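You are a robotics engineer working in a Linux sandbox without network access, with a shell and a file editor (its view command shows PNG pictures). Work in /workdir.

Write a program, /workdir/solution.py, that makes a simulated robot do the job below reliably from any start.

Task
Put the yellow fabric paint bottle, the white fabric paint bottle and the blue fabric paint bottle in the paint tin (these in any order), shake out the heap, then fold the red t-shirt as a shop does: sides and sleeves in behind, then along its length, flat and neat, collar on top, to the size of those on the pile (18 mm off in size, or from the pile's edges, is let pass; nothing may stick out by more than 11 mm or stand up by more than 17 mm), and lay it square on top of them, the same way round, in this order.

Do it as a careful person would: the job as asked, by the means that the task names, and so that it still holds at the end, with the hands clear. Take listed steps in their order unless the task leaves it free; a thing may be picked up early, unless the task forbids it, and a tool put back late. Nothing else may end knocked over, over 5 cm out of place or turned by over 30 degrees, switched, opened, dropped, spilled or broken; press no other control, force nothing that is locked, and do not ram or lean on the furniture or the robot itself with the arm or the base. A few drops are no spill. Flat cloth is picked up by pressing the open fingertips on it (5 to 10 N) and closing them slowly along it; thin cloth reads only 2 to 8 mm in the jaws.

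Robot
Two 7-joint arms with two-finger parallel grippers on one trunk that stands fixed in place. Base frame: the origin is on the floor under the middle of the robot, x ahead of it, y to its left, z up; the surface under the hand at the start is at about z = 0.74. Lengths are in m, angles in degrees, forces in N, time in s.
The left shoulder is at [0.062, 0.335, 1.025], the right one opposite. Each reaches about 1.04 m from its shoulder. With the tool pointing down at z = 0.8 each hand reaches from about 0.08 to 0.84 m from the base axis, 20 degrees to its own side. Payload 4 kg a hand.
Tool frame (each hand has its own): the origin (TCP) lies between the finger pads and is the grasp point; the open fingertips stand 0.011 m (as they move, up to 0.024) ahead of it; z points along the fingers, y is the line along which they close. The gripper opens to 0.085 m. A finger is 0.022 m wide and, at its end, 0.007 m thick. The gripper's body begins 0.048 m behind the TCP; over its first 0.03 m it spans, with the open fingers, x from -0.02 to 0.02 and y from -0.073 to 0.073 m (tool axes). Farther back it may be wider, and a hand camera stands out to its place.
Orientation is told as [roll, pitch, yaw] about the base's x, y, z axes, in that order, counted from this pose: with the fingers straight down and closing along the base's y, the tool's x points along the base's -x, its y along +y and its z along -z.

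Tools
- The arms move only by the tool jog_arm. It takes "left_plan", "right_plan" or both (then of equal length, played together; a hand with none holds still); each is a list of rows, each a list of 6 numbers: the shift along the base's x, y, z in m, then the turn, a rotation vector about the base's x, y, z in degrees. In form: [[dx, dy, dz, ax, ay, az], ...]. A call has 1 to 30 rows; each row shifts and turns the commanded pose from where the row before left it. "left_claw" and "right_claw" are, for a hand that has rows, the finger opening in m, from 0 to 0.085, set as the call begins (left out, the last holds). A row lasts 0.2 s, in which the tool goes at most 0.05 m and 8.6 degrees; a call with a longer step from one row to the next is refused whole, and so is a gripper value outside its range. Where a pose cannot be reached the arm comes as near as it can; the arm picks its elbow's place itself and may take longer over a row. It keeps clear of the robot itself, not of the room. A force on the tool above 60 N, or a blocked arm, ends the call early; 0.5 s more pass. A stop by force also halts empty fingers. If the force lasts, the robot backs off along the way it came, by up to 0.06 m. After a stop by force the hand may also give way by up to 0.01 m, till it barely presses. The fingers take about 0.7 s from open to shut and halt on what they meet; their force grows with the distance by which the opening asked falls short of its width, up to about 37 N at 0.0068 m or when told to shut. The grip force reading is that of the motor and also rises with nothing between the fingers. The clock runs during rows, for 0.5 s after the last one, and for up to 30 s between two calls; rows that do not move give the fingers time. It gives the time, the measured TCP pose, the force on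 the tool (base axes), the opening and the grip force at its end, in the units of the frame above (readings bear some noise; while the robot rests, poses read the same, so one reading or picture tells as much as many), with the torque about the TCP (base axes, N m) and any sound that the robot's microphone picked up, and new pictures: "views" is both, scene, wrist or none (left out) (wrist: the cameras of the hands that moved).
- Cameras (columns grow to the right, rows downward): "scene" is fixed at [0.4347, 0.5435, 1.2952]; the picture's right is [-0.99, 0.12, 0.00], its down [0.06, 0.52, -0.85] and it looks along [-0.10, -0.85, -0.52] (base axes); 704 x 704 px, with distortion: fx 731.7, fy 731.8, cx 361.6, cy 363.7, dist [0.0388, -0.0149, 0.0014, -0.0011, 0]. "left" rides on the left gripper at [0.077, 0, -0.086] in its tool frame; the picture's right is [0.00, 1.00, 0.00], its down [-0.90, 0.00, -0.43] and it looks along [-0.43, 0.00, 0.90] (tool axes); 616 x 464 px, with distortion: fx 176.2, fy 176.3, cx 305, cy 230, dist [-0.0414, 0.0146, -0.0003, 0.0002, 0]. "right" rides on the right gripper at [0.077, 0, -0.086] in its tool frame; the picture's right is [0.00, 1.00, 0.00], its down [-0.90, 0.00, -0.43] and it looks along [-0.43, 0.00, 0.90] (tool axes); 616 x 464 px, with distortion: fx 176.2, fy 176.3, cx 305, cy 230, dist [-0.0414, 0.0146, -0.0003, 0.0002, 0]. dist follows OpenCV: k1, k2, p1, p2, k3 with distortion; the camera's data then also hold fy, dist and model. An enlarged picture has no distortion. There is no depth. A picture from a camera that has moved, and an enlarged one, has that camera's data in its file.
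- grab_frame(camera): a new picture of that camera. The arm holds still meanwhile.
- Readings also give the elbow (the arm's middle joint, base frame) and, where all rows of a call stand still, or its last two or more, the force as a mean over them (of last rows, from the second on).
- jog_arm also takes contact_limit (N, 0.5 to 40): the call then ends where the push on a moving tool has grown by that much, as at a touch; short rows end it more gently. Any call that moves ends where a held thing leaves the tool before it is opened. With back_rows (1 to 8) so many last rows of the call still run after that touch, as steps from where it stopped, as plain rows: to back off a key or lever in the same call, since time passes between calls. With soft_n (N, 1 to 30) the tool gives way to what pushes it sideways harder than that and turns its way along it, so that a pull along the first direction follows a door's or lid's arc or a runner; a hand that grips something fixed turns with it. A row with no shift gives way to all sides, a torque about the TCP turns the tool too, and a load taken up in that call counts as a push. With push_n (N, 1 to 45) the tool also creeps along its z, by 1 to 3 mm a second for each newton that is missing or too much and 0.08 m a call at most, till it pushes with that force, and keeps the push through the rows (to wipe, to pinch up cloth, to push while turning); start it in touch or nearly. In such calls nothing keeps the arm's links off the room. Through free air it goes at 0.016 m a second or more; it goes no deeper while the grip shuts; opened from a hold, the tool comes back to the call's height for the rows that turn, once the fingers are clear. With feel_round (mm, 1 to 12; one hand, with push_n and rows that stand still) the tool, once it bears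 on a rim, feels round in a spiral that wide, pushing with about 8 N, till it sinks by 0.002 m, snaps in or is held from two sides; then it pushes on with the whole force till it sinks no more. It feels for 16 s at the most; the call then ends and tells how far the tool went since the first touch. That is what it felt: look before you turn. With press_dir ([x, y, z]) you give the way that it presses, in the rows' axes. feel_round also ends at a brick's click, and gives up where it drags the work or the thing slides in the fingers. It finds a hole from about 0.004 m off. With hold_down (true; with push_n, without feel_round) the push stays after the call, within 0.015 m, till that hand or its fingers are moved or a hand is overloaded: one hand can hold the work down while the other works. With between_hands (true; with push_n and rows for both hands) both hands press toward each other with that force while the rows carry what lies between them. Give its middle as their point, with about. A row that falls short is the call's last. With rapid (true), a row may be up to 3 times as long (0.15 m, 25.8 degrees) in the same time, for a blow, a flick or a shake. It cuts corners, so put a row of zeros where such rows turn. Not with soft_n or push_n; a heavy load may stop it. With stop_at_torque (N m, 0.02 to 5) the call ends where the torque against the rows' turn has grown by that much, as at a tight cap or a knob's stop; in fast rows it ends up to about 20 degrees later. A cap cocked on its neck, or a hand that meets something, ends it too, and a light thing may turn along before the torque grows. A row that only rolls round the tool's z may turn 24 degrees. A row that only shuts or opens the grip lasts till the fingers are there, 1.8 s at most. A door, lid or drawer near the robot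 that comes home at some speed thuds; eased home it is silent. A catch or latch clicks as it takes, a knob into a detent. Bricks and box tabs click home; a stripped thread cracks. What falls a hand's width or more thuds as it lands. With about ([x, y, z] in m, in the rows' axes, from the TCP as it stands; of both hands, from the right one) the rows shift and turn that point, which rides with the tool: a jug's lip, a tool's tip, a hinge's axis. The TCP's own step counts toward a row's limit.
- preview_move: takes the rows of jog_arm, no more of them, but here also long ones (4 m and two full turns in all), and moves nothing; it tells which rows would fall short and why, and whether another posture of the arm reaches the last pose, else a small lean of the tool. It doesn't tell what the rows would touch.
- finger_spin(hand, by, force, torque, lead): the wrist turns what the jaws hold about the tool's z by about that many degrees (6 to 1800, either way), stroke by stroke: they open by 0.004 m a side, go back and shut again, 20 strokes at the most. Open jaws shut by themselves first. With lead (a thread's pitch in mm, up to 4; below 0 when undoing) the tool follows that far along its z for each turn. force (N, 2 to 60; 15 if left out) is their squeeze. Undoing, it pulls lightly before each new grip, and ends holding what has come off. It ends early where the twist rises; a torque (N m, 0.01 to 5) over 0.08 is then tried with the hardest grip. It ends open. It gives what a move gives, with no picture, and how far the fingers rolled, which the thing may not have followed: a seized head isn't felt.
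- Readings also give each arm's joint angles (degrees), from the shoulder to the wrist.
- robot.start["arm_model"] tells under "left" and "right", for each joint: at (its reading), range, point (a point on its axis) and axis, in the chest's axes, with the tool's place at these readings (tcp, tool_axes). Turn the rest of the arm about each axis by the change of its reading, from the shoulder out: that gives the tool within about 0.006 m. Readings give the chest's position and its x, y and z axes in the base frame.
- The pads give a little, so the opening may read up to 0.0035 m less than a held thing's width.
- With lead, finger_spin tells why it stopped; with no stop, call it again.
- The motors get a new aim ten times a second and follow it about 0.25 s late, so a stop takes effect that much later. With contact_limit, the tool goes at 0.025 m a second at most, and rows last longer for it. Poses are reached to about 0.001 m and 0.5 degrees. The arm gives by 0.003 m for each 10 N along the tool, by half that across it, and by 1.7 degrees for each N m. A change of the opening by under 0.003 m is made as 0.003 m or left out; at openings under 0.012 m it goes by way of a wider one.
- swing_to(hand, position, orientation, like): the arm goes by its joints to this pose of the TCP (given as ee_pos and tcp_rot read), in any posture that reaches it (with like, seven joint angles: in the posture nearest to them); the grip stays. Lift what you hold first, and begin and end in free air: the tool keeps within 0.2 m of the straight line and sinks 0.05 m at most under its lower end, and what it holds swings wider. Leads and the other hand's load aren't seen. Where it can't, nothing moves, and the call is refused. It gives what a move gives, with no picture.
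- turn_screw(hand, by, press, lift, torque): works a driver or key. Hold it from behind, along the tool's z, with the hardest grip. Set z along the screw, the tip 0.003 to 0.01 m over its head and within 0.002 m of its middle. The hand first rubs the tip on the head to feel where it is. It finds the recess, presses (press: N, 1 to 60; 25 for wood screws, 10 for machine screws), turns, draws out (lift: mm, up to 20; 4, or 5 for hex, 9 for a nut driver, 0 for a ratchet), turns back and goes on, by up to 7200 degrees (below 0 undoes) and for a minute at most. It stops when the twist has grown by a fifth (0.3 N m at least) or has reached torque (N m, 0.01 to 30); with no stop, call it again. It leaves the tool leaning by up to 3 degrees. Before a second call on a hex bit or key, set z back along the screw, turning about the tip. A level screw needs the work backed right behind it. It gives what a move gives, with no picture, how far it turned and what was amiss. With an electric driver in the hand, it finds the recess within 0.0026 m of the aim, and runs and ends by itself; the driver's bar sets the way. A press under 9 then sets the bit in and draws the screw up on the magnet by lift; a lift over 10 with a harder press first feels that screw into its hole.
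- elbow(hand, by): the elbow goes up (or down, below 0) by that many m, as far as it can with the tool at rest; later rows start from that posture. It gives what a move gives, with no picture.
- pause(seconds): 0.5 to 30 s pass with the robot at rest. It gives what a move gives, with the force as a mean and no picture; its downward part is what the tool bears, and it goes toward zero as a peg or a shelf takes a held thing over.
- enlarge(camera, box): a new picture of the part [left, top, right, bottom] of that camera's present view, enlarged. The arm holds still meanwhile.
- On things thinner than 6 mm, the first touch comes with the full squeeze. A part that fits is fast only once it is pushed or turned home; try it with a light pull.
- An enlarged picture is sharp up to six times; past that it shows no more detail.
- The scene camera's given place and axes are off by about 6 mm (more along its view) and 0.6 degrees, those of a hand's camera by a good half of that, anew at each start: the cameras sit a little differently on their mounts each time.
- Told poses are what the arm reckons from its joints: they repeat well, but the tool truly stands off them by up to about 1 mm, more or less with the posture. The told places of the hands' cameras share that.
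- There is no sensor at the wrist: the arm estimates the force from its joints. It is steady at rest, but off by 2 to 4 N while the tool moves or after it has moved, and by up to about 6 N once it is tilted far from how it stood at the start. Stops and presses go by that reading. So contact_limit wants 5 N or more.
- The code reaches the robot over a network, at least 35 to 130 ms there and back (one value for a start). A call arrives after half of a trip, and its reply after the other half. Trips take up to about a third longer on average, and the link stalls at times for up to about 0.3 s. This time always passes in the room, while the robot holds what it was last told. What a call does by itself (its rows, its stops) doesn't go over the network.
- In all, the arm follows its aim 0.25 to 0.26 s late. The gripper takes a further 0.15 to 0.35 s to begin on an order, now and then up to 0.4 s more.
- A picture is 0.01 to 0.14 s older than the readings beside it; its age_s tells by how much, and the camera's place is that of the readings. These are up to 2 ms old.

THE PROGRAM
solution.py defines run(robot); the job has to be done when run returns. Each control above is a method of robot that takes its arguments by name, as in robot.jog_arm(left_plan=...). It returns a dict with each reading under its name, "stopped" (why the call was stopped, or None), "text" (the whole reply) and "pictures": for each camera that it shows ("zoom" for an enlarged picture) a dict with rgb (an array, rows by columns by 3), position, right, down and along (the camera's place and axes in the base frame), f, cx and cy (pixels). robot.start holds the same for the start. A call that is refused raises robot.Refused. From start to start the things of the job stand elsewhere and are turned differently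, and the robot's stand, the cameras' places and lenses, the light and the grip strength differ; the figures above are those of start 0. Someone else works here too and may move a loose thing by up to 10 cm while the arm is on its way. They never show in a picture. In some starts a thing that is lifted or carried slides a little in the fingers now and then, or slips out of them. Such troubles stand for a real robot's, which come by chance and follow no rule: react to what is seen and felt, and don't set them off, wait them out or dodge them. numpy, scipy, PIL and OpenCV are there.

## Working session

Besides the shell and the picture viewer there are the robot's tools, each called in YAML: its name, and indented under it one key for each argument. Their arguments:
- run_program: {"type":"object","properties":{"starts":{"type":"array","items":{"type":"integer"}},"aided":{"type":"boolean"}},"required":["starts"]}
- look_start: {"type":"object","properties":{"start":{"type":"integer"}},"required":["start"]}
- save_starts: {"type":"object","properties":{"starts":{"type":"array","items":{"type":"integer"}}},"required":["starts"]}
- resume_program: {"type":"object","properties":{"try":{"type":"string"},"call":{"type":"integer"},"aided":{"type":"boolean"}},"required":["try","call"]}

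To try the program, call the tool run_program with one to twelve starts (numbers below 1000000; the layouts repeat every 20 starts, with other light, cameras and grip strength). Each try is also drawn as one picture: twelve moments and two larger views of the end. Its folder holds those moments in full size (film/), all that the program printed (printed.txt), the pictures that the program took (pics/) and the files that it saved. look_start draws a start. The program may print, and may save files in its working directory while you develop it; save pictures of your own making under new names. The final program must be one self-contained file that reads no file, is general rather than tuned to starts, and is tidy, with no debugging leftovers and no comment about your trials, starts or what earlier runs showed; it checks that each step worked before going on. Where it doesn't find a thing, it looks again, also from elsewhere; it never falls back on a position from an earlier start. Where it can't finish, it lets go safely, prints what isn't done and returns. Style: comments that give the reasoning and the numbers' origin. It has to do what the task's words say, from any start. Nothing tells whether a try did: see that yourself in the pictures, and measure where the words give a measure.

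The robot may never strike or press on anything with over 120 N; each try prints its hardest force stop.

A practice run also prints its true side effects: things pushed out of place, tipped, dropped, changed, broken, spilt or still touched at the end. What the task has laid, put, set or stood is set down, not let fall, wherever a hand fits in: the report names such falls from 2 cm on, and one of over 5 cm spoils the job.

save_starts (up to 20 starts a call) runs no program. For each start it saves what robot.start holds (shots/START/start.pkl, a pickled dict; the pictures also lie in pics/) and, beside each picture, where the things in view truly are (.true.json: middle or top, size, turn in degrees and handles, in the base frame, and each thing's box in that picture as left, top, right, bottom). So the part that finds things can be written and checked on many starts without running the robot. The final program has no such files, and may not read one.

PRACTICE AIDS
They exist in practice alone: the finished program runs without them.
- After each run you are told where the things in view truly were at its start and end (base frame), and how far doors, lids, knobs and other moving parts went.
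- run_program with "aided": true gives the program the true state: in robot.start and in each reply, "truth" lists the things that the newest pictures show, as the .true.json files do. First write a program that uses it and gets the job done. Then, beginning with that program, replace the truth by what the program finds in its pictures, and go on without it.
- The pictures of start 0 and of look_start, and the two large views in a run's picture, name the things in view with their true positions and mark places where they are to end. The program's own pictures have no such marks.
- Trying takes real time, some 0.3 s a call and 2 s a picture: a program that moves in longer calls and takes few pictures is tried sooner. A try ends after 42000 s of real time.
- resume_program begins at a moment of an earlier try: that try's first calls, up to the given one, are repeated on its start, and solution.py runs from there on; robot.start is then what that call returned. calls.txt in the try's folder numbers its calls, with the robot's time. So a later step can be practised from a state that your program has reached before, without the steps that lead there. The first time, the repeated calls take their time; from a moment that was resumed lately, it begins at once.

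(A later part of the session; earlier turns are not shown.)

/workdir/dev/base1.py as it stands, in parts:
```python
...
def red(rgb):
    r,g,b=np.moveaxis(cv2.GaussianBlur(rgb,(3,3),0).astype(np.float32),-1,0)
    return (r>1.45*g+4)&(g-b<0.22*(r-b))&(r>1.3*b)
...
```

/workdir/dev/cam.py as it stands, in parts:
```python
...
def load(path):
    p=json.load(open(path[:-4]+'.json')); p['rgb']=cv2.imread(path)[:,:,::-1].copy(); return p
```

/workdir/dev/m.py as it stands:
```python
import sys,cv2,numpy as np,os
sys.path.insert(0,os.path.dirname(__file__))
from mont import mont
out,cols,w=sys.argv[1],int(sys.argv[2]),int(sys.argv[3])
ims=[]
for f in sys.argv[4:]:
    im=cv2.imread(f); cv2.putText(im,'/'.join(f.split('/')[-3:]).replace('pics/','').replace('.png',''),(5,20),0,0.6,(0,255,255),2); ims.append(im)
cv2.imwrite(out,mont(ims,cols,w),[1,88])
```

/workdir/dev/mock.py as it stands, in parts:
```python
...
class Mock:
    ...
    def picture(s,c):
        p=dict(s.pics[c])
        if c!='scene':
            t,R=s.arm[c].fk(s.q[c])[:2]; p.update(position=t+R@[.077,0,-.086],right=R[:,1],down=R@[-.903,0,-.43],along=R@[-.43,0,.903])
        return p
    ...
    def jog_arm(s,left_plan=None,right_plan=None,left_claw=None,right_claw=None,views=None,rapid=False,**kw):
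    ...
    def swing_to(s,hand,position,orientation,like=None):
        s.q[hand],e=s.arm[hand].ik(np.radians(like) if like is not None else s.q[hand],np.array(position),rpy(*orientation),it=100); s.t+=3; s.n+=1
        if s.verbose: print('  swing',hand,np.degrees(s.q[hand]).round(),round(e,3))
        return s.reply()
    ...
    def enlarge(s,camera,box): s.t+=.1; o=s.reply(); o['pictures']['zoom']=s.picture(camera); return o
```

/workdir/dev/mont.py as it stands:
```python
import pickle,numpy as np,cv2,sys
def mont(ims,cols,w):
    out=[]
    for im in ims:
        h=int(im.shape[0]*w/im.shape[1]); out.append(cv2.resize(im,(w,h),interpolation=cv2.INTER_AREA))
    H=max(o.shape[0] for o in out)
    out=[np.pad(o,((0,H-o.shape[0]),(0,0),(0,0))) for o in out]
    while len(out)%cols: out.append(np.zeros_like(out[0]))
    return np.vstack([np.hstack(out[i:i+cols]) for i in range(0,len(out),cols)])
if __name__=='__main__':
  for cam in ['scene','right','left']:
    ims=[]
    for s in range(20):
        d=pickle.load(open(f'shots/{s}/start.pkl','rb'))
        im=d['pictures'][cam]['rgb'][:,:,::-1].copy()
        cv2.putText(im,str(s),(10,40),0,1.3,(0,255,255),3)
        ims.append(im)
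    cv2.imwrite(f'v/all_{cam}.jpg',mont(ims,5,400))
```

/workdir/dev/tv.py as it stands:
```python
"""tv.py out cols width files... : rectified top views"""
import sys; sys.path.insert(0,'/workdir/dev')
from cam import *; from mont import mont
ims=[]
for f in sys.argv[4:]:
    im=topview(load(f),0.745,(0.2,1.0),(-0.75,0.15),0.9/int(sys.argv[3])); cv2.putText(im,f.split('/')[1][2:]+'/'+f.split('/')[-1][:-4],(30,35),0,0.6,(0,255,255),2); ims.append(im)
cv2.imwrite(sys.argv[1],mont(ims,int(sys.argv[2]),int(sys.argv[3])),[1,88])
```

```bash
cd /workdir; for s in 0 2 7; do echo == $s; grep -B1 shirt runs/005_start$s/log.txt | grep -v '^--' | cut -c1-175 | tail -12; ls runs/005_start$s/pics/*zoom.png | tr '\n' ' ' | sed 's/runs[^ ]*pics.//g'; echo; done; python3 dev/tv.py v/a.jpg 3 520 runs/005_start0/pics/023_zoom.png runs/005_start2/pics/023_zoom.png runs/005_start2/pics/038_zoom.png runs/005_start7/pics/03[3-4]_zoom.png runs/005_start5/pics/03[4-5]_zoom.png
```

```text
== 0
      shirt [[0.719, -0.156, 0.751], [0.669, -0.389, 0.742], [0.739, -0.677, 0.844], [0.544, -0.255, 0.749]] neck [0.649, -0.486, 0.742] open 0.42 top 0.861
spread   t=47.1 real=955  | l [0.336, -0.06, 1.242] F[0.3, -2.6, -1.2] w0.0043 | r [0.34, -0.541, 1.249] F[-0.1, 2.9, -0.7] w0.0047
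      shirt [[0.349, -0.128, 0.892], [0.345, -0.45, 0.885], [0.355, -0.562, 1.232], [0.325, -0.044, 1.224]] neck [0.325, -0.309, 1.146] open 0.14 top 1.248
shake    t=49.1 real=1010  | l [0.337, -0.06, 1.241] F[-0.6, -1.2, -0.6] w0.0043 | r [0.339, -0.541, 1.249] F[0.8, 3.1, -0.7] w0.0047
      shirt [[0.351, -0.127, 0.891], [0.342, -0.451, 0.885], [0.354, -0.561, 1.232], [0.325, -0.044, 1.223]] neck [0.325, -0.309, 1.146] open 0.14 top 1.248
      shirt [[0.351, -0.128, 0.891], [0.342, -0.451, 0.884], [0.354, -0.561, 1.232], [0.325, -0.044, 1.223]] neck [0.325, -0.309, 1.145] open 0.14 top 1.248
lay      t=52.9 real=1115  | l [0.8, -0.06, 0.782] F[0.5, -2.2, -1.7] w0.0043 | r [0.8, -0.539, 0.78] F[-0.2, 2.2, 0.4] w0.0053
      shirt [[0.516, -0.101, 0.755], [0.495, -0.414, 0.754], [0.822, -0.554, 0.764], [0.786, -0.053, 0.759]] neck [0.74, -0.303, 0.746] open 0.68 top 0.787
grip     t=54.4 real=1146  | l [0.8, -0.059, 0.78] F[0.4, -1.4, -1.1] w0.0605 | r [0.8, -0.54, 0.78] F[0.5, 0.0, 0.1] w0.0601
      shirt [[0.526, -0.106, 0.756], [0.491, -0.416, 0.751], [0.815, -0.563, 0.742], [0.822, -0.066, 0.758]] neck [0.736, -0.32, 0.746] open 0.71 top 0.773
survey   t=57.3 real=1158  | l [0.55, 0.149, 1.049] F[-0.9, -1.3, 0.4] w0.0853 | r [0.551, -0.301, 1.099] F[-0.1, 1.3, 0.4] w0.0853
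      shirt [[0.526, -0.106, 0.756], [0.491, -0.416, 0.751], [0.815, -0.563, 0.741], [0.822, -0.066, 0.758]] neck [0.736, -0.32, 0.746] open 0.71 top 0.773
005_zoom.png 014_zoom.png 025_zoom.png 026_zoom.png 027_zoom.png 028_zoom.png 029_zoom.png 
== 2
      shirt [[0.778, -0.036, 0.746], [0.576, -0.248, 0.741], [0.791, -0.553, 0.744], [0.465, -0.169, 0.756]] neck [0.54, -0.44, 0.745] open 0.65 top 0.772
spread   t=68.3 real=1322  | l [0.338, -0.049, 1.248] F[-1.0, 0.3, -0.3] w0.0056 | r [0.337, -0.55, 1.244] F[-0.1, 1.8, -0.8] w0.0041
      shirt [[0.353, -0.125, 0.895], [0.317, -0.447, 0.89], [0.347, -0.56, 1.221], [0.324, -0.034, 1.231]] neck [0.315, -0.304, 1.156] open 0.13 top 1.249
shake    t=70.5 real=1365  | l [0.339, -0.049, 1.247] F[-0.9, -0.7, 1.4] w0.0056 | r [0.338, -0.55, 1.244] F[-0.8, 0.7, -1.2] w0.0041
      shirt [[0.352, -0.125, 0.894], [0.323, -0.446, 0.89], [0.348, -0.56, 1.22], [0.324, -0.034, 1.231]] neck [0.318, -0.304, 1.156] open 0.13 top 1.248
      shirt [[0.352, -0.125, 0.894], [0.324, -0.446, 0.89], [0.348, -0.56, 1.22], [0.324, -0.034, 1.231]] neck [0.31, -0.304, 1.158] open 0.14 top 1.249
lay      t=74.2 real=1455  | l [0.8, -0.051, 0.778] F[-2.0, -2.1, 1.9] w0.0044 | r [0.8, -0.548, 0.778] F[1.2, 3.1, 0.6] w0.0041
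      shirt [[0.504, -0.105, 0.752], [0.486, -0.439, 0.753], [0.816, -0.554, 0.757], [0.785, -0.046, 0.757]] neck [0.739, -0.299, 0.746] open 0.68 top 0.787
grip     t=76.1 real=1489  | l [0.8, -0.05, 0.78] F[0.1, 1.7, 1.1] w0.0607 | r [0.8, -0.55, 0.78] F[0.0, -1.0, -0.3] w0.0603
      shirt [[0.503, -0.105, 0.751], [0.492, -0.44, 0.753], [0.791, -0.55, 0.749], [0.824, -0.037, 0.772]] neck [0.738, -0.291, 0.746] open 0.72 top 0.776
survey   t=79.0 real=1513  | l [0.55, 0.15, 1.049] F[0.0, -1.0, 0.4] w0.0851 | r [0.55, -0.3, 1.1] F[0.5, -0.6, -0.5] w0.0851
      shirt [[0.503, -0.105, 0.751], [0.492, -0.44, 0.753], [0.791, -0.551, 0.746], [0.833, -0.029, 0.758]] neck [0.738, -0.291, 0.746] open 0.72 top 0.764
005_zoom.png 012_zoom.png 023_zoom.png 024_zoom.png 025_zoom.png 026_zoom.png 027_zoom.png 038_zoom.png 039_zoom.png 040_zoom.png 041_zoom.png 042_zoom.png 
== 7
      shirt [[0.669, -0.108, 0.741], [0.634, -0.251, 0.743], [0.693, -0.059, 0.741], [0.806, 0.152, 0.787]] neck [0.785, 0.175, 0.742] open 0.34 top 0.86
spread   t=60.5 real=1432  | l [0.341, -0.078, 1.25] F[0.6, -1.9, -0.6] w0.0048 | r [0.339, -0.523, 1.245] F[0.0, 0.9, 0.3] w0.0036
      shirt [[0.333, -0.394, 0.98], [0.316, -0.526, 1.222], [0.36, -0.331, 0.933], [0.339, -0.087, 1.17]] neck [0.36, -0.103, 1.104] open 0.18 top 1.251
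shake    t=63.4 real=1492  | l [0.34, -0.077, 1.25] F[0.6, -1.7, -2.0] w0.0048 | r [0.339, -0.524, 1.245] F[1.1, 0.4, 0.0] w0.0036
      shirt [[0.324, -0.392, 0.981], [0.317, -0.526, 1.222], [0.375, -0.331, 0.933], [0.34, -0.087, 1.169]] neck [0.367, -0.103, 1.103] open 0.19 top 1.252
      shirt [[0.324, -0.392, 0.981], [0.317, -0.526, 1.222], [0.376, -0.331, 0.933], [0.34, -0.087, 1.169]] neck [0.367, -0.103, 1.103] open 0.19 top 1.252
lay      t=67.1 real=1581  | l [0.76, -0.078, 0.78] F[0.5, -0.5, -1.1] w0.0048 | r [0.761, -0.522, 0.78] F[-0.5, 1.5, 1.2] w0.0036
      shirt [[0.535, -0.384, 0.754], [0.741, -0.533, 0.758], [0.512, -0.322, 0.745], [0.736, -0.084, 0.756]] neck [0.682, -0.091, 0.742] open 0.53 top 0.787
grip     t=68.9 real=1621  | l [0.76, -0.077, 0.78] F[-0.4, -1.0, 0.0] w0.0603 | r [0.76, -0.522, 0.78] F[0.0, 0.8, 0.5] w0.0601
      shirt [[0.535, -0.384, 0.754], [0.742, -0.541, 0.762], [0.512, -0.322, 0.745], [0.732, -0.091, 0.757]] neck [0.681, -0.091, 0.742] open 0.53 top 0.787
survey   t=71.2 real=1665  | l [0.55, 0.15, 1.05] F[-1.0, -1.6, -2.3] w0.0853 | r [0.549, -0.3, 1.1] F[0.1, 1.6, -1.8] w0.0853
      shirt [[0.535, -0.384, 0.754], [0.767, -0.571, 0.742], [0.512, -0.322, 0.745], [0.733, -0.089, 0.758]] neck [0.681, -0.091, 0.742] open 0.54 top 0.781
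005_zoom.png 012_zoom.png 022_zoom.png 033_zoom.png 034_zoom.png 035_zoom.png 036_zoom.png 037_zoom.png Traceback (most recent call last):
  File "/workdir/dev/tv.py", line 6, in <module>
    im=topview(load(f),0.745,(0.2,1.0),(-0.75,0.15),0.9/int(sys.argv[3])); cv2.putText(im,f.split('/')[1][2:]+'/'+f.split('/')[-1][:-4],(30,35),0,0.6,(0,255,255),2); ims.append(im)
               ~~~~^^^
  File "/workdir/dev/cam.py", line 29, in load
    p=json.load(open(path[:-4]+'.json')); p['rgb']=cv2.imread(path)[:,:,::-1].copy(); return p
                ~~~~^^^^^^^^^^^^^^^^^^^
FileNotFoundError: [Errno 2] No such file or directory: 'runs/005_start0/pics/023_zoom.json'
```

```bash
cd /workdir; python3 dev/tv.py v/a.jpg 2 640 runs/005_start0/pics/025_zoom.png runs/005_start2/pics/023_zoom.png runs/005_start2/pics/038_zoom.png runs/005_start7/pics/033_zoom.png; python3 dev/m.py v/b.jpg 3 500 runs/005_start2/pics/{019,034}_scene.png runs/005_start7/pics/029_scene.png
```

```text
(no output)
```

View /workdir/v/a.jpg

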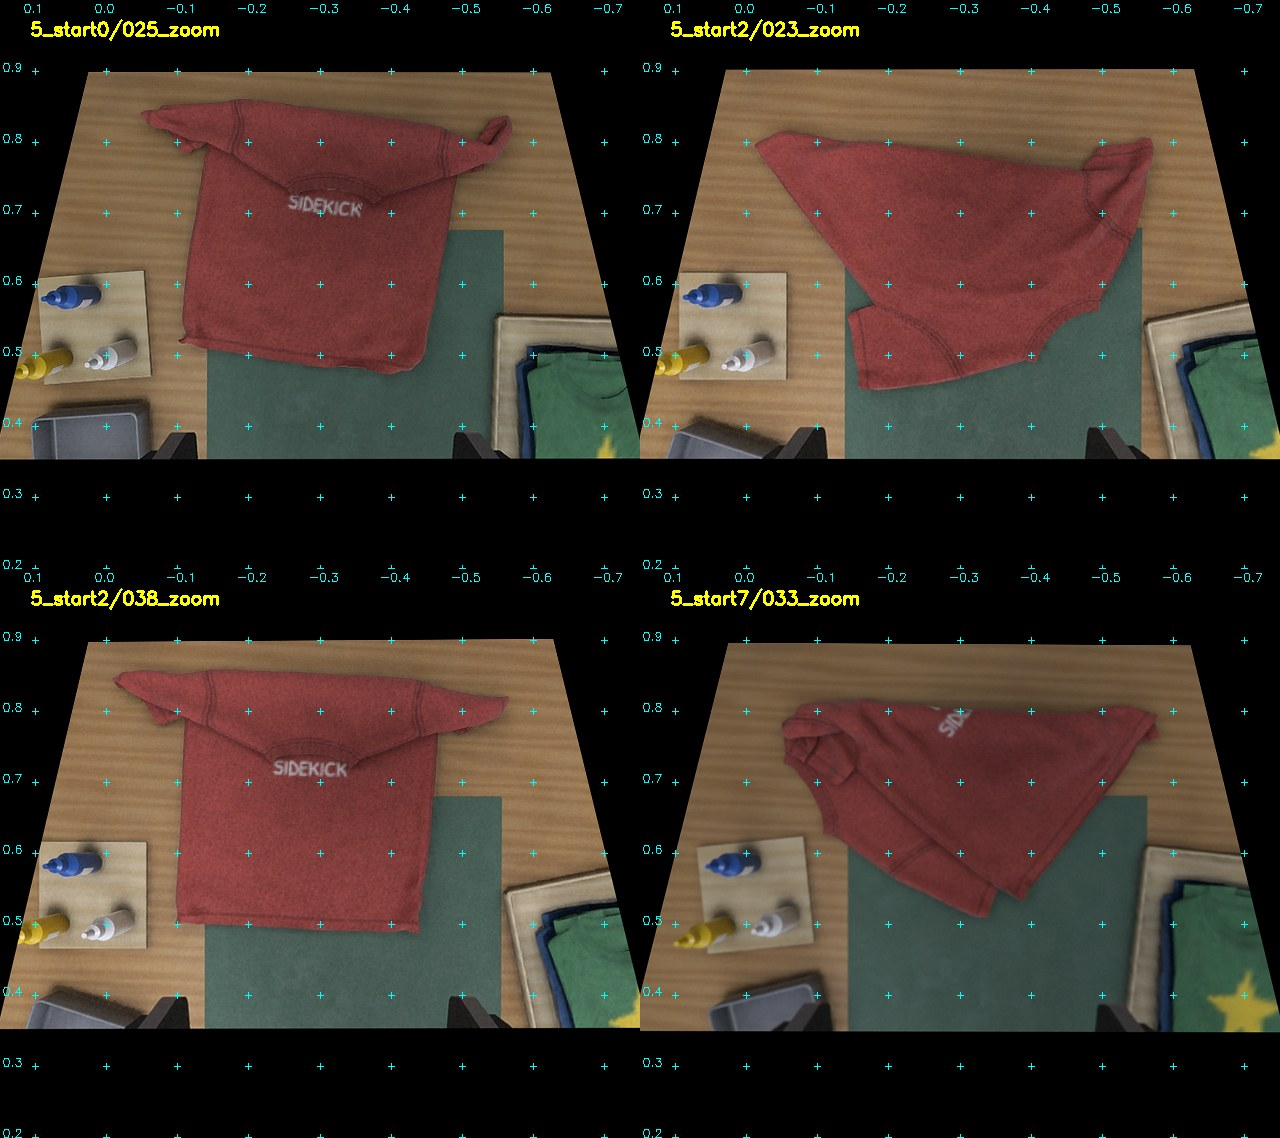

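View /workdir/v/b.jpg

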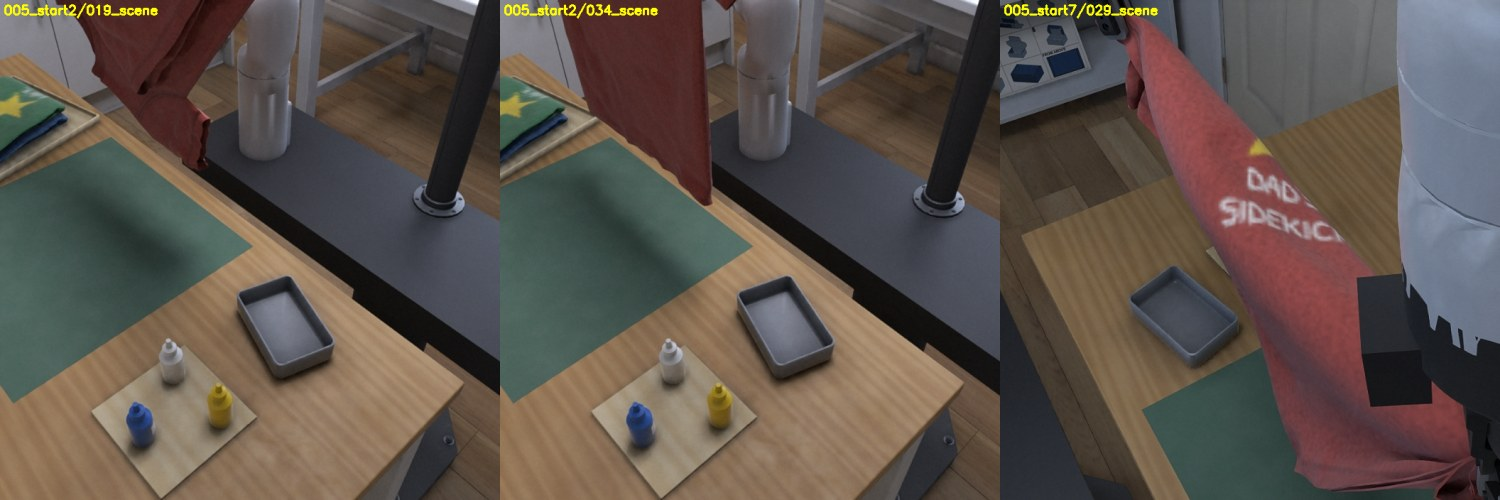

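```bash
cd /workdir; python3 -c "
import json,glob,numpy as np
for s in range(20):
    T={}
    for f in glob.glob(f'shots/{s}/pics/*.true.json')+glob.glob(f'runs/*_start{s}/pics/*.true.json'):
        for t in json.load(open(f))['things']:
            if 'centre' in t: T.setdefault(t['name'],t)
    def cs(t):
        a=np.radians(t['yaw']); R=np.array([[np.cos(a),-np.sin(a)],[np.sin(a),np.cos(a)]])
        return np.array([R@[i*t['size'][0]/2,j*t['size'][1]/2] for i in(-1,1) for j in(-1,1)])+t['centre'][:2]
    o=[]
    for n in('paint tin','mixing board','shirt tray'):
        if n in T: c=cs(T[n]); o.append('%s x%.2f-%.2f y%.2f..%.2f'%(n[-5:],c[:,0].min(),c[:,0].max(),c[:,1].min(),c[:,1].max()))
    print(s,*o,sep=' | ')
"; python3 dev/m.py v/a.jpg 3 500 runs/006_start1/pics/{004,010,012,008,044,042}_zoom.png
```

```text
0 | t tin x0.34-0.44 y-0.07..0.08 | board x0.46-0.62 y-0.06..0.10
1 |  tray x0.25-0.63 y-0.87..-0.52
2 | t tin x0.28-0.41 y-0.06..0.10 | board x0.47-0.61 y-0.06..0.09
3 | t tin x0.30-0.44 y-0.02..0.14 | board x0.46-0.62 y-0.05..0.11
4 | t tin x0.28-0.43 y-0.01..0.15 | board x0.45-0.62 y-0.07..0.09
5 | t tin x0.28-0.41 y-0.06..0.10 | board x0.46-0.61 y-0.09..0.07
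6 | t tin x0.32-0.41 y-0.08..0.07 | board x0.46-0.62 y-0.08..0.08 |  tray x0.27-0.60 y-0.83..-0.54
7 | t tin x0.31-0.43 y-0.12..0.03 | board x0.46-0.62 y-0.10..0.07 |  tray x0.27-0.61 y-0.82..-0.52
8 | t tin x0.30-0.40 y-0.01..0.13 | board x0.47-0.61 y-0.06..0.09
9 | t tin x0.31-0.44 y-0.04..0.12 | board x0.47-0.61 y-0.06..0.09 |  tray x0.25-0.60 y-0.81..-0.48
10 | t tin x0.30-0.42 y-0.04..0.12 | board x0.47-0.61 y-0.06..0.09
11 | t tin x0.29-0.43 y-0.09..0.07 | board x0.45-0.63 y-0.08..0.11
12 | t tin x0.29-0.41 y-0.01..0.15 | board x0.46-0.61 y-0.07..0.08
13 | t tin x0.30-0.44 y-0.14..0.02 | board x0.47-0.61 y-0.06..0.09 |  tray x0.26-0.61 y-0.87..-0.56
14
15 | t tin x0.29-0.43 y-0.06..0.11 | board x0.46-0.62 y-0.06..0.11
16 | t tin x0.27-0.42 y-0.13..0.03 | board x0.45-0.63 y-0.06..0.11
17 | t tin x0.29-0.39 y-0.12..0.02 | board x0.45-0.62 y-0.07..0.10 |  tray x0.25-0.61 y-0.87..-0.55
18 | t tin x0.30-0.39 y-0.10..0.05 | board x0.47-0.61 y-0.06..0.09 |  tray x0.26-0.63 y-0.88..-0.54
19 | t tin x0.28-0.42 y-0.15..0.01 | board x0.46-0.62 y-0.06..0.09
```

View /workdir/v/a.jpg

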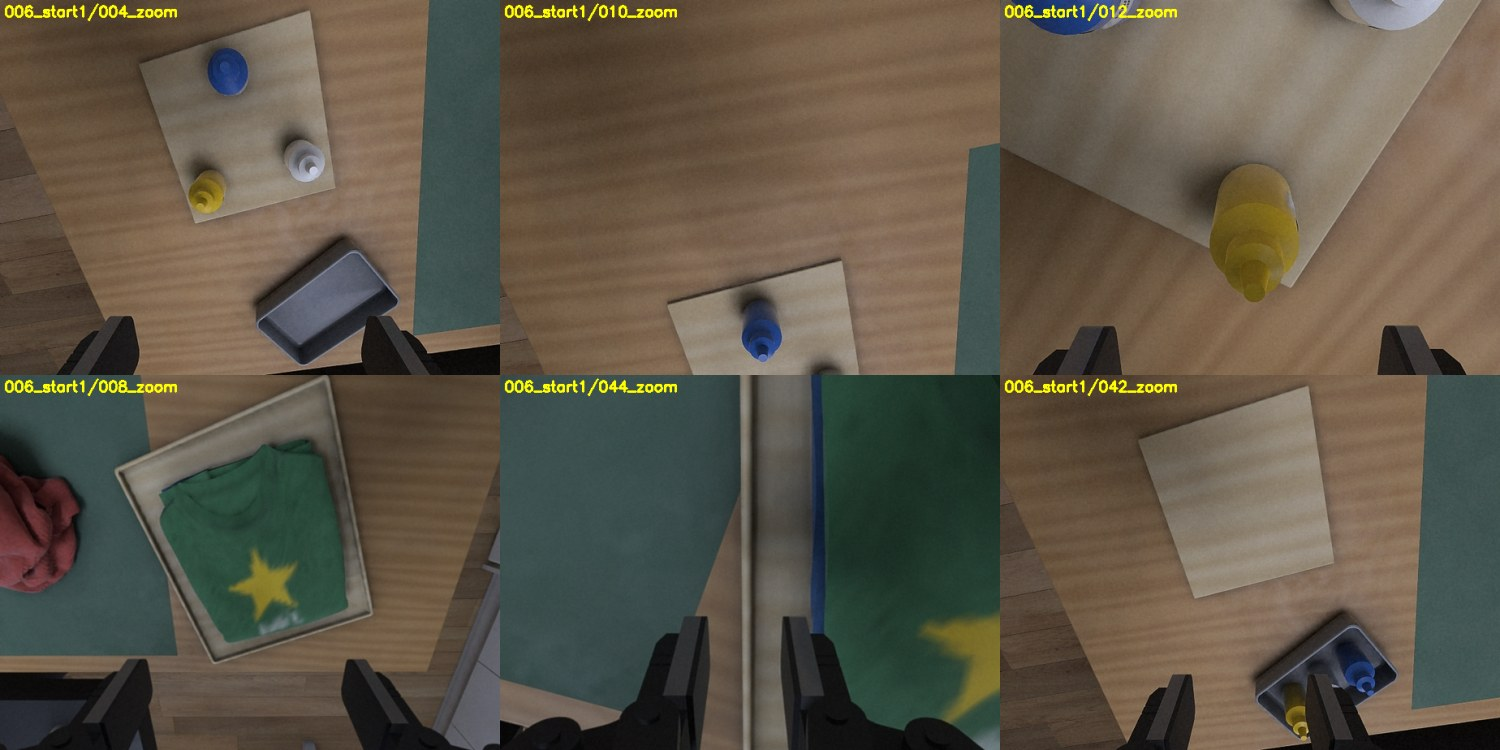

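```bash
mkdir -p /workdir/src; cd /workdir; cat > src/a_head.py <<'EOF'
import cv2
import numpy as np
from scipy.ndimage import map_coordinates
from scipy.optimize import least_squares
from scipy.spatial.transform import Rotation

TABLE = 0.74
BOTH = ("left", "right")


def unit(v):
    return np.asarray(v, float) / max(np.linalg.norm(v), 1e-9)


def heading(v):
    return float(np.degrees(np.arctan2(v[1], v[0])))


def way(angle):
    return np.array([np.cos(np.radians(angle)), np.sin(np.radians(angle))])


def turned(v, angle):
    c, s = way(angle)
    return np.asarray(v, float) @ np.array([[c, s], [-s, c]])


def wrapped(angle, period=360.0):
    return (angle + period / 2) % period - period / 2


EOF
cat > src/b_view.py <<'EOF'
# ---------------------------------------------------------------- pictures

CELL = 0.002
ORIGIN = np.array([0.16, -1.02])
GRID = ORIGIN + CELL * np.stack(np.meshgrid(np.arange(440), np.arange(640), indexing="ij"), -1)


def project(picture, points):
    """Pixels of base-frame points; far outside the picture for points behind the lens."""
    rel = np.asarray(points, float) - picture["position"]
    depth = rel @ picture["along"]
    x, y = (rel @ picture[k] / np.maximum(depth, 1e-3) for k in ("right", "down"))
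    r2 = x * x + y * y
    if picture.get("dist") is not None and len(picture["dist"]):
        k1, k2, p1, p2, k3 = picture["dist"]
        gain = 1 + k1 * r2 + k2 * r2 ** 2 + k3 * r2 ** 3
        x, y = (x * gain + 2 * p1 * x * y + p2 * (r2 + 2 * x * x),
                y * gain + p1 * (r2 + 2 * y * y) + 2 * p2 * x * y)
    pixels = np.stack([picture["cx"] + picture["f"] * x,
                       picture["cy"] + (picture.get("fy") or picture["f"]) * y], -1)
    pixels[(depth < 1e-3) | (r2 > 6)] = -1e4
    return pixels


def top_view(picture, height):
    """The picture redrawn on GRID as if all in it lay at that height; black where unseen."""
    pixels = project(picture, np.dstack([GRID, np.full(GRID.shape[:2], height)]))
    return cv2.remap(np.ascontiguousarray(picture["rgb"]), pixels.astype(np.float32), None,
                     cv2.INTER_LINEAR)


def channels(rgb):
    return np.moveaxis(cv2.GaussianBlur(rgb.astype(np.float32), (3, 3), 0), -1, 0)


def is_red(rgb):
    """Red cloth has green about as low as blue; in wood, green lies midway to red."""
    r, g, b = channels(rgb)
    return (r > 1.45 * g + 4) & (g - b < 0.22 * (r - b)) & (r > 1.3 * b)


def opened(mask, cells):
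    return cv2.morphologyEx(mask.astype(np.uint8), cv2.MORPH_OPEN, np.ones((cells, cells))) > 0


def closed(mask, cells):
    return cv2.morphologyEx(mask.astype(np.uint8), cv2.MORPH_CLOSE, np.ones((cells, cells))) > 0


def largest_patch(mask):
    """The largest connected patch of a mask with its holes filled, and its outline in metres."""
    outlines = cv2.findContours(mask.astype(np.uint8), cv2.RETR_EXTERNAL, cv2.CHAIN_APPROX_NONE)[0]
    patch = np.zeros(mask.shape, np.uint8)
    if not outlines:
        return patch > 0, np.zeros((0, 2))
    outline = max(outlines, key=cv2.contourArea)
    cv2.drawContours(patch, [outline], -1, 1, -1)
    return patch > 0, ORIGIN + CELL * outline[:, 0, ::-1]


def sample(field, points, origin=ORIGIN):
    cells = (np.asarray(points) - origin) / CELL
    return map_coordinates(field, np.moveaxis(cells, -1, 0).reshape(2, -1), order=1,
                           mode="nearest").reshape(cells.shape[:-1])


def signed_distance(mask):
    """Metres to the mask's edge, negative inside."""
    inside, outside = (cv2.distanceTransform(m.astype(np.uint8), cv2.DIST_L2, 5) for m in (mask, ~mask))
    return CELL * np.where(mask, 0.5 - inside, outside - 0.5)


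EOF
cat > src/c_shape.py <<'EOF'
# ---------------------------------------------------------------- the shirt's shape

# The shirt's pattern as measured lying flat: (up from the hem, sideways from the middle).
HALF_PATTERN = [(0, 0.172), (0.272, 0.175), (0.26, 0.215), (0.35, 0.275), (0.425, 0.155),
                (0.465, 0.066), (0.472, 0.056), (0.459, 0.03), (0.455, 0)]
PATTERN = np.array(HALF_PATTERN + [(v, -u) for v, u in HALF_PATTERN[-2::-1]])
HEM, CUFF = PATTERN[0], PATTERN[3]
PATTERN_ORIGIN = np.array([-0.5, -0.7])


def pattern_field():
    mask = np.zeros((730, 700), np.uint8)
    cv2.fillPoly(mask, [np.round((PATTERN - PATTERN_ORIGIN)[:, ::-1] / CELL).astype(np.int32)], 1)
    return signed_distance(mask > 0)


PATTERN_FIELD = pattern_field()


class Lie:
    """The pattern laid on the table and folded over once, along a crease that may miss it.

    The numbers are the hem's middle (x, y), the heading from there to the collar, and the
    crease: the heading of its normal, which points away from the cloth, and its offset.
    """

    def __init__(self, numbers):
        self.numbers = np.array(numbers, float)
        self.hem, self.axis = self.numbers[:2], self.numbers[2]
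        self.normal, self.offset = way(self.numbers[3]), self.numbers[4]

    def beyond(self, points):
        return points @ self.normal - self.offset

    def mirrored(self, points):
        return points - 2 * self.beyond(points)[..., None] * self.normal

    def unfolded(self, spot):
        return self.hem + turned(spot, self.axis)

    def where(self, spot):
        """Where a spot of the pattern lies, and in which of the two layers."""
        point = self.unfolded(spot)
        return (self.mirrored(point), 1) if self.beyond(point) > 0 else (point, 0)

    def layer_distance(self, points, layer):
        points = self.mirrored(points) if layer else points
        return sample(PATTERN_FIELD, turned(points - self.hem, -self.axis), PATTERN_ORIGIN)

    def distance(self, points):
        return np.maximum(np.minimum(self.layer_distance(points, 0), self.layer_distance(points, 1)),
                          self.beyond(points))

    def overlap(self, mask):
        """Intersection over union of this outline and a mask on GRID."""
        mine, seen = self.distance(GRID[::3, ::3]) < 0, mask[::3, ::3]
        return (mine & seen).sum() / max((mine | seen).sum(), 1)


def flat_lie(hem, axis):
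    return Lie([*hem, axis, 0.0, 5.0])


def fit_flat(mask, outline):
    """The unfolded pattern that fits the outline best."""
    middle, best = GRID[mask].mean(0), None
    for axis in range(0, 360, 45):
        found = least_squares(lambda x: flat_lie(x[:2], x[2]).distance(outline[::4]),
                              [*(middle - 0.24 * way(axis)), axis], x_scale=[0.01, 0.01, 2],
                              loss="cauchy", f_scale=0.008, max_nfev=25)
        if best is None or found.cost < best.cost:
            best = found
    return flat_lie(best.x[:2], wrapped(best.x[2]))


def folded_shapes():
    """Coarse outlines for all creases, in the crease's own axes and centred along it."""
    cells = np.stack(np.meshgrid(np.arange(-0.005, -0.5, -0.012), np.arange(-0.36, 0.36, 0.012),
                                 indexing="ij"), -1).reshape(-1, 2)
    shapes, poses = [], []
    for axis in range(-90, 90, 5):
        for shift in np.arange(-0.24, 0.241, 0.015):
            hem = np.array([shift, 0]) - 0.24 * way(axis)
            inside = Lie([*hem, axis, 0, 0]).distance(cells) < 0
            hem[1] -= cells[inside, 1].mean()
            shapes.append(Lie([*hem, axis, 0, 0]).distance(cells) < 0)
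            poses.append((hem, axis))
    return cells, np.array(shapes, np.float32), poses


def fit_folded(mask, outline, library):
    """The once-folded pattern that fits best. A crease is a long side of the convex hull."""
    cells, shapes, poses = library
    hull = cv2.approxPolyDP(cv2.convexHull(outline.astype(np.float32)), 0.012, True)[:, 0].astype(float)
    middle, guesses = GRID[mask].mean(0), []
    for a, b in zip(hull, np.roll(hull, -1, 0)):
        if np.linalg.norm(b - a) < 0.12:
            continue
        normal = turned(unit(b - a), 90)
        normal *= np.sign(normal @ (a - middle))
        angle, foot = heading(normal), middle + normal * (normal @ (a - middle) - 0.006)
        seen = sample(mask.astype(np.float32), foot + turned(cells, angle))
        shared = shapes @ seen
        scores = shared / (shapes.sum(1) + seen.sum() - shared)
        for k in np.argsort(-scores)[:40:4]:
            hem, axis = poses[k]
            guesses.append((scores[k], [*(foot + turned(hem, angle)), axis + angle, angle, foot @ normal]))
    guesses.sort(key=lambda guess: -guess[0])
    lies = [Lie(least_squares(lambda x: Lie(x).distance(outline[::4]), numbers,
                              x_scale=[0.01, 0.01, 2, 2, 0.01], loss="cauchy", f_scale=0.008,
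                              max_nfev=25).x) for _, numbers in guesses[:10]]
    return max(lies, key=lambda lie: lie.overlap(mask), default=None)


EOF
cat > dev/fit.py <<'EOF'
"""fit.py out cols pics... : draw the fitted pattern"""
import sys,time; sys.path.insert(0,'/workdir/dev')
from cam import load; from mont import mont
exec(''.join(open('/workdir/src/'+f).read() for f in('a_head.py','b_view.py','c_shape.py')))
t=time.time(); lib=folded_shapes(); print('lib',time.time()-t)
ims=[]
for f in sys.argv[3:]:
    p=load(f); t=time.time(); v=top_view(p,0.745); m,ol=largest_patch(closed(opened(is_red(v),2),3))
    a=fit_flat(m,ol); b=fit_folded(m,ol,lib); oa,ob=a.overlap(m),b.overlap(m); print(f,'area %.3f flat %.3f fold %.3f'%(m.sum()*CELL**2,oa,ob),'%.2fs'%(time.time()-t),a.numbers[:3].round(3))
    L=a if oa>ob-0.01 else b
    im=cv2.resize(v[:,:,::-1],None,fx=2,fy=2,interpolation=cv2.INTER_CUBIC)
    px=lambda q:tuple(int(x) for x in((q-ORIGIN)/CELL*2+0.5)[::-1])
    for q0,q1 in zip(PATTERN,np.roll(PATTERN,-1,0)):
        for s in np.linspace(0,1,max(2,int(np.linalg.norm(q1-q0)/0.012))):
            q,l=L.where(q0+(q1-q0)*s); cv2.circle(im,px(q),1,(0,255,255) if l else (255,255,0),-1)
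    im=np.ascontiguousarray(im[::-1,::-1][110:-50,170:-280]); cv2.putText(im,f[5:].replace('pics/','')[:-4]+' %.2f %.2f'%(oa,ob),(5,22),0,0.7,(0,255,255),2); ims.append(im)
cv2.imwrite(sys.argv[1],mont(ims,int(sys.argv[2]),min(830,1600//int(sys.argv[2]))),[1,88])
EOF
python3 dev/fit.py v/a.jpg 3 runs/005_start0/pics/025_zoom.png runs/005_start2/pics/023_zoom.png runs/005_start2/pics/038_zoom.png runs/005_start7/pics/033_zoom.png $(ls runs/005_start5/pics/*zoom.png | tail -5 | head -1) $(ls runs/005_start9/pics/*zoom.png | tail -5 | head -1)
```

```text
lib 1.3242487907409668
runs/005_start0/pics/025_zoom.png area 0.131 flat 0.683 fold 0.927 0.46s [  0.69   -0.122 -96.568]
runs/005_start2/pics/023_zoom.png area 0.126 flat 0.705 fold 0.946 0.45s [   0.898   -0.147 -141.047]
runs/005_start2/pics/038_zoom.png area 0.135 flat 0.748 fold 0.948 0.40s [ 0.5   -0.268 -3.324]
runs/005_start7/pics/033_zoom.png area 0.101 flat 0.540 fold 0.916 0.39s [  0.967  -0.441 153.432]
runs/005_start5/pics/035_zoom.png area 0.080 flat 0.400 fold 0.769 0.46s [  0.286  -0.091 -53.902]
runs/005_start9/pics/040_zoom.png area 0.026 flat 0.157 fold 0.277 0.43s [ 0.08  -0.381 54.923]
```

View /workdir/v/a.jpg

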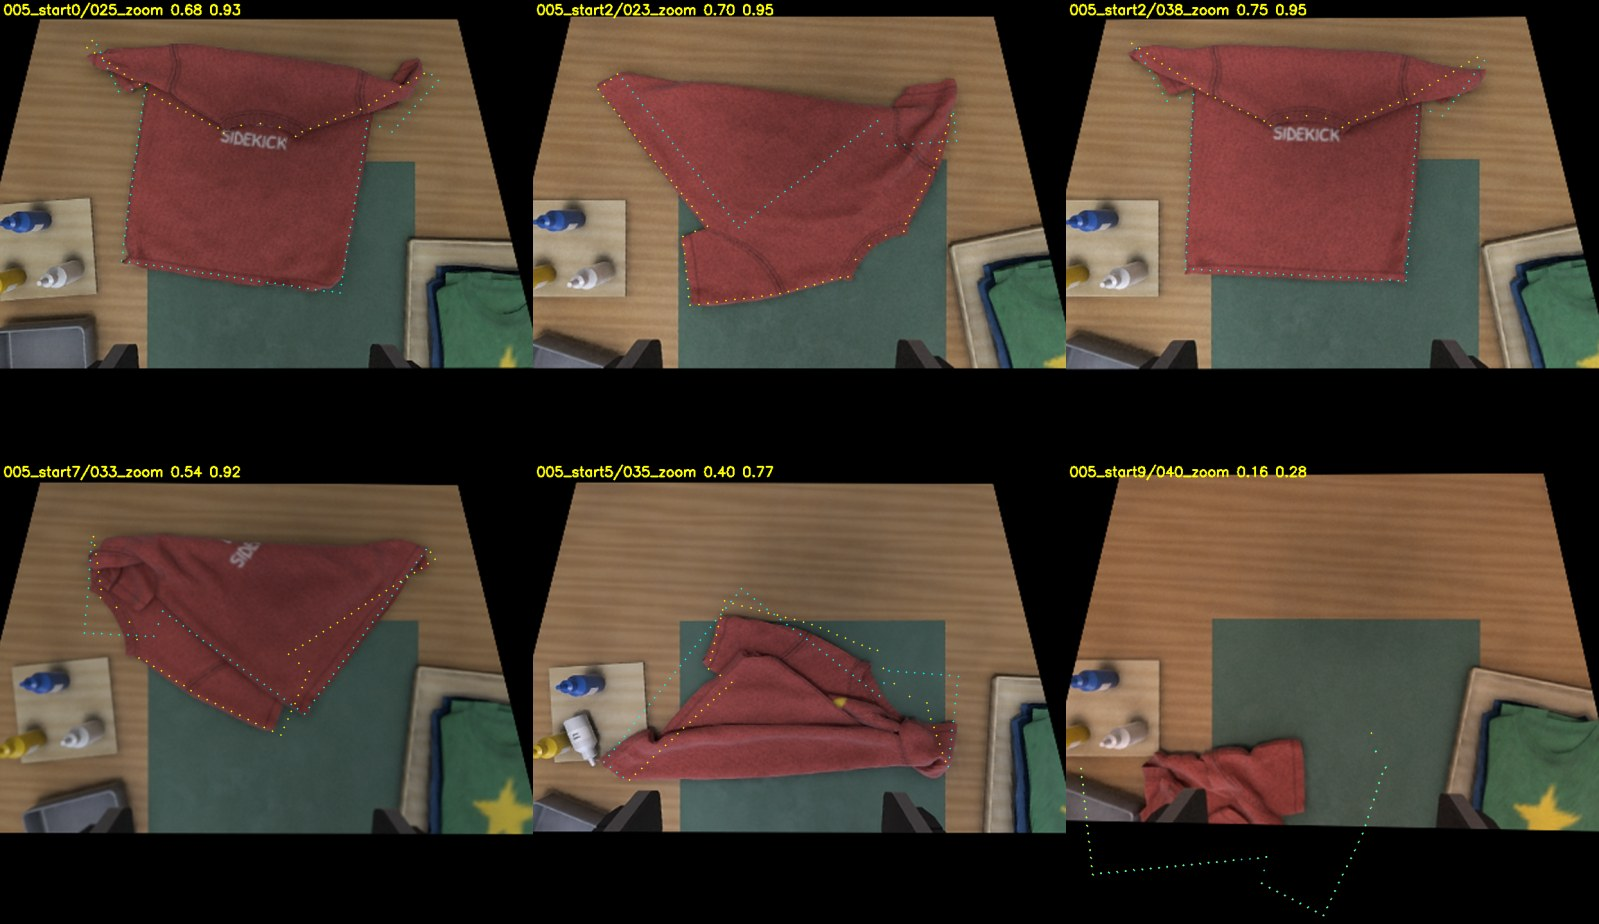

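```bash
cd /workdir; cat > src/d_move.py <<'EOF'
# ---------------------------------------------------------------- moving the arms

FINGERTIP = 0.024                  # the shut fingertips stand this far ahead of the TCP
UPPER_ARM, FOREARM, HAND = 0.42, 0.314, 0.309 + FINGERTIP      # lengths from the arm model
READING_ZERO = np.diag([-1.0, 1.0, -1.0])     # the tool's axes at a reading of [0, 0, 0]
DOWN = np.diag([1.0, -1.0, -1.0])             # fingers down, camera towards +x
STILL = [0.0] * 6


def stop(xy, z, yaw, lean=(0.0, 0.0)):
    """A waypoint: the fingertips' place, the camera's heading, and the fingers' lean in degrees."""
    return np.array([xy[0], xy[1], z, yaw, lean[0], lean[1]], float)


def leaned(lean):
    return Rotation.from_rotvec([lean[1], -lean[0], 0], degrees=True).as_matrix()


def spun(yaw):
    return Rotation.from_euler("z", yaw, degrees=True).as_matrix() @ DOWN


class Arms:
    """Both arms, moved along waypoints."""

    def __init__(self, robot):
        self.robot, self.state = robot, robot.start
        chest = np.array(robot.start["chest position"])
        self.shoulder = {hand: chest + robot.start["arm_model"][hand]["point"][1] for hand in BOTH}
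        self.yaw = {hand: 0.0 for hand in BOTH}

    def bearing(self, hand, xy):
        return heading(np.asarray(xy[:2]) - self.shoulder[hand][:2])

    def reach(self, hand, xy):
        return np.linalg.norm(np.asarray(xy[:2]) - self.shoulder[hand][:2])

    def width(self, hand):
        return self.state[hand + "_width"]

    def measured(self, hand):
        axes = Rotation.from_euler("xyz", self.state[hand + "_tcp_rot"], degrees=True).as_matrix()
        return np.array(self.state[hand + "_ee_pos"]), axes @ READING_ZERO

    def here(self, hand, up=0.0):
        """The waypoint at which the hand stands, or one straight above it."""
        tcp, axes = self.measured(hand)
        fingers = axes[:, 2]
        lean = unit(fingers[:2]) * np.degrees(np.arccos(np.clip(-fingers[2], -1, 1)))
        yaw = heading((leaned(lean).T @ axes)[:, 0])
        tip = tcp + FINGERTIP * fingers
        return stop(tip, tip[2] + up, self.yaw[hand] + wrapped(yaw - self.yaw[hand]), lean)

    def pose(self, hand, point):
        """TCP and axes for a waypoint, the fingers leaning outwards only as far as reach demands.

        That keeps the elbow bent by 35 degrees (wrist within 0.70 m) and the wrist 17 degrees
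        short of its limit.
        """
        leans = point[4:] + np.arange(0, 90, 0.5)[:, None] * way(self.bearing(hand, point))
        size = np.maximum(np.linalg.norm(leans, axis=1), 1e-6)
        fingers = np.c_[leans * (np.sin(np.radians(size)) / size)[:, None], -np.cos(np.radians(size))]
        wrist = point[:3] - HAND * fingers - self.shoulder[hand]
        span, flat = np.linalg.norm(wrist, axis=1), np.linalg.norm(wrist[:, :2], axis=1)
        slope = np.arctan2(wrist[:, 2], flat) - np.arccos(
            np.clip((span ** 2 + FOREARM ** 2 - UPPER_ARM ** 2) / (2 * span * FOREARM), -1, 1))
        forearm = np.c_[wrist[:, :2] * (np.cos(slope) / flat)[:, None], np.sin(slope)]
        fits = (span < 0.70) & ((forearm * fingers).sum(1) > np.cos(np.radians(103)))
        k = fits.argmax() if fits.any() else span.argmin()
        return point[:3] - FINGERTIP * fingers[k], leaned(leans[k]) @ spun(point[3])

    def jaws_across(self, hand, xy, across, later=()):
        """The camera heading that makes the jaws close along `across` with the least wrist roll.

        `later` lists (place, further turn) that the hand is to reach with the same grip.
        """
        def roll(yaw):
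            return max(abs(yaw + turn - self.bearing(hand, place)) for place, turn in ((xy, 0), *later))
        return min((wrapped(across + 90, 180) + k for k in (-180, 0, 180)), key=roll)

    def rows(self, paths, step):
        """Rows for the hands, in step with each other, each within a row's limits."""
        tracks = {}
        for hand, path in paths.items():
            tracks[hand] = [self.here(hand)] + list(path)
        poses = {hand: [self.measured(hand)] for hand in paths}
        for leg in range(len(next(iter(paths.values())))):
            change = [track[leg + 1] - track[leg] for track in tracks.values()]
            count = max(int(max(np.linalg.norm(c[:3]) / 0.006, np.linalg.norm(c[3:]))) for c in change) + 1
            for (hand, track), c in zip(tracks.items(), change):
                poses[hand] += [self.pose(hand, track[leg] + c * (k + 1) / count) for k in range(count)]
        turn = 8.4 * max(1, step / 0.05)
        pace = 1e-6
        for track in poses.values():
            places, axes = np.array([p for p, _ in track]), Rotation.from_matrix([r for _, r in track])
            pace = np.maximum(pace, np.maximum(np.linalg.norm(np.diff(places, axis=0), axis=1) / step,
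                                               np.degrees((axes[1:] * axes[:-1].inv()).magnitude()) / turn))
        clock = np.r_[0, np.cumsum(pace)]
        ticks = np.linspace(0, clock[-1], int(clock[-1]) + 2)
        plans = {}
        for hand, track in poses.items():
            places = np.array([np.interp(ticks, clock, c) for c in np.array([p for p, _ in track]).T]).T
            axes = Slerp(clock, Rotation.from_matrix([r for _, r in track]))(ticks)
            plans[hand] = np.c_[np.diff(places, axis=0),
                                (axes[1:] * axes[:-1].inv()).as_rotvec(degrees=True)].tolist()
        return plans

    def jog(self, plans, claws=None, **options):
        options.update({hand + "_plan": plan for hand, plan in plans.items()})
        options.update({hand + "_claw": width for hand, width in (claws or {}).items()})
        self.state = self.robot.jog_arm(**options)
        return not self.state["stopped"]

    def move(self, paths, step=0.049, claws=None, rest=0, **options):
        """Follow a list of waypoints with each hand, `step` metres a row. False if stopped."""
        plans = {hand: plan + [STILL] * rest for hand, plan in self.rows(paths, step).items()}
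        if step > 0.05:
            options["rapid"] = True
        for first in range(0, len(next(iter(plans.values()))), 30):
            done = self.jog({hand: plan[first:first + 30] for hand, plan in plans.items()}, claws, **options)
            for hand in paths:
                self.yaw[hand] = self.bearing(hand, self.state[hand + "_ee_pos"]) - self.state[hand + "_joint angles"][6]
            if not done:
                return False
        return True

    def grip(self, claws, **options):
        return self.jog({hand: [STILL] for hand in claws}, claws, **options)

    def swing(self, hand, point, like):
        tcp, axes = self.pose(hand, point)
        reading = Rotation.from_matrix(axes @ READING_ZERO).as_euler("xyz", degrees=True)
        self.state = self.robot.swing_to(hand=hand, position=tcp.tolist(), orientation=reading.tolist(), like=like)
        self.yaw[hand] = point[3]

    def look(self, hand, low, high, height):
        """An enlarged picture of a rectangle of the table from where that hand's camera is now."""
        tcp, axes = self.measured(hand)
        camera = dict(self.robot.start["pictures"][hand], position=tcp + axes @ [0.077, 0, -0.086],
                      right=axes[:, 1], down=axes @ [-0.903, 0, -0.43], along=axes @ [-0.43, 0, 0.903])
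        rows, columns = camera["rgb"].shape[:2]
        pixels = project(camera, [[x, y, height] for x in (low[0], high[0]) for y in (low[1], high[1])])
        first = np.clip(pixels.min(0), 0, [columns - 40, rows - 40])
        last = np.clip(pixels.max(0), first + 39, [columns - 1, rows - 1])
        return self.robot.enlarge(camera=hand, box=[int(n) for n in (*first, *last)])["pictures"]["zoom"]


EOF
sed -i 's/import Rotation$/import Rotation, Slerp/' src/a_head.py
python3 - <<'EOF'
import json,glob
from PIL import Image
for f in sorted(glob.glob('/workdir/runs/00[2-6]*/pics/*zoom.json')):
    s=Image.open(f[:-5]+'.png').size
    j=json.load(open(f))
    k=(s,)
    globals().setdefault('S',{}).setdefault(k,(f,j))
for k,v in S.items(): print(k,v)
import pickle
st=pickle.load(open('/workdir/shots/0/start.pkl','rb')); print(st['arm_model']['left']); print({k:(type(v),getattr(v,'shape',v)) for k,v in st['pictures']['left'].items()})
EOF
```

```text
((616, 462),) ('/workdir/runs/003_start0/pics/002_zoom.json', {'position': [0.411, -0.6224, 1.107], 'right': [0.0039, 1.0, -0.0015], 'down': [0.9879, -0.0036, 0.1547], 'along': [0.1547, -0.0021, -0.9879], 'f': 330.2, 'cx': 298.6, 'cy': 327.2, 'age_s': 0.022})
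{'at': [19.23, 34.54, -19.44, 54.89, 10.78, 92.17, 145.07], 'range': [[-175.0, 175.0], [-126.0, 126.0], [-175.0, 175.0], [2.0, 145.0], [-175.0, 175.0], [-117.0, 117.0], [-175.0, 175.0]], 'point': [[0.06, 0.33, -0.1284], [0.0618, 0.3351, 0.0], [0.1765, 0.3018, 0.1733], [0.2855, 0.2574, 0.3478], [0.4524, 0.1327, 0.3566], [0.539, 0.0718, 0.3604], [0.5385, 0.0716, 0.1929]], 'axis': [[0.0, 0.0, -1.0], [0.3294, 0.9442, 0.0], [0.5354, -0.1868, 0.8237], [0.5694, 0.8001, -0.1887], [0.8182, -0.5738, 0.0363], [0.5742, 0.8187, -0.0018], [-0.0023, -0.0006, -1.0]], 'slides': [False, False, False, False, False, False, False], 'tcp': [0.5382, 0.0715, 0.0509], 'tool_axes': [[-1.0, 0.0021, 0.0023], [0.0021, 1.0, -0.0006], [-0.0023, -0.0006, -1.0]]}
{'position': (<class 'numpy.ndarray'>, (3,)), 'right': (<class 'numpy.ndarray'>, (3,)), 'down': (<class 'numpy.ndarray'>, (3,)), 'along': (<class 'numpy.ndarray'>, (3,)), 'f': (<class 'float'>, 176.2), 'cx': (<class 'float'>, 305.0), 'cy': (<class 'float'>, 230.0), 'fy': (<class 'float'>, 176.3), 'dist': (<class 'numpy.ndarray'>, (5,)), 'model': (<class 'str'>, 'radial'), 'age_s': (<class 'float'>, 0.028), 'rgb': (<class 'numpy.ndarray'>, (464, 616, 3))}
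```

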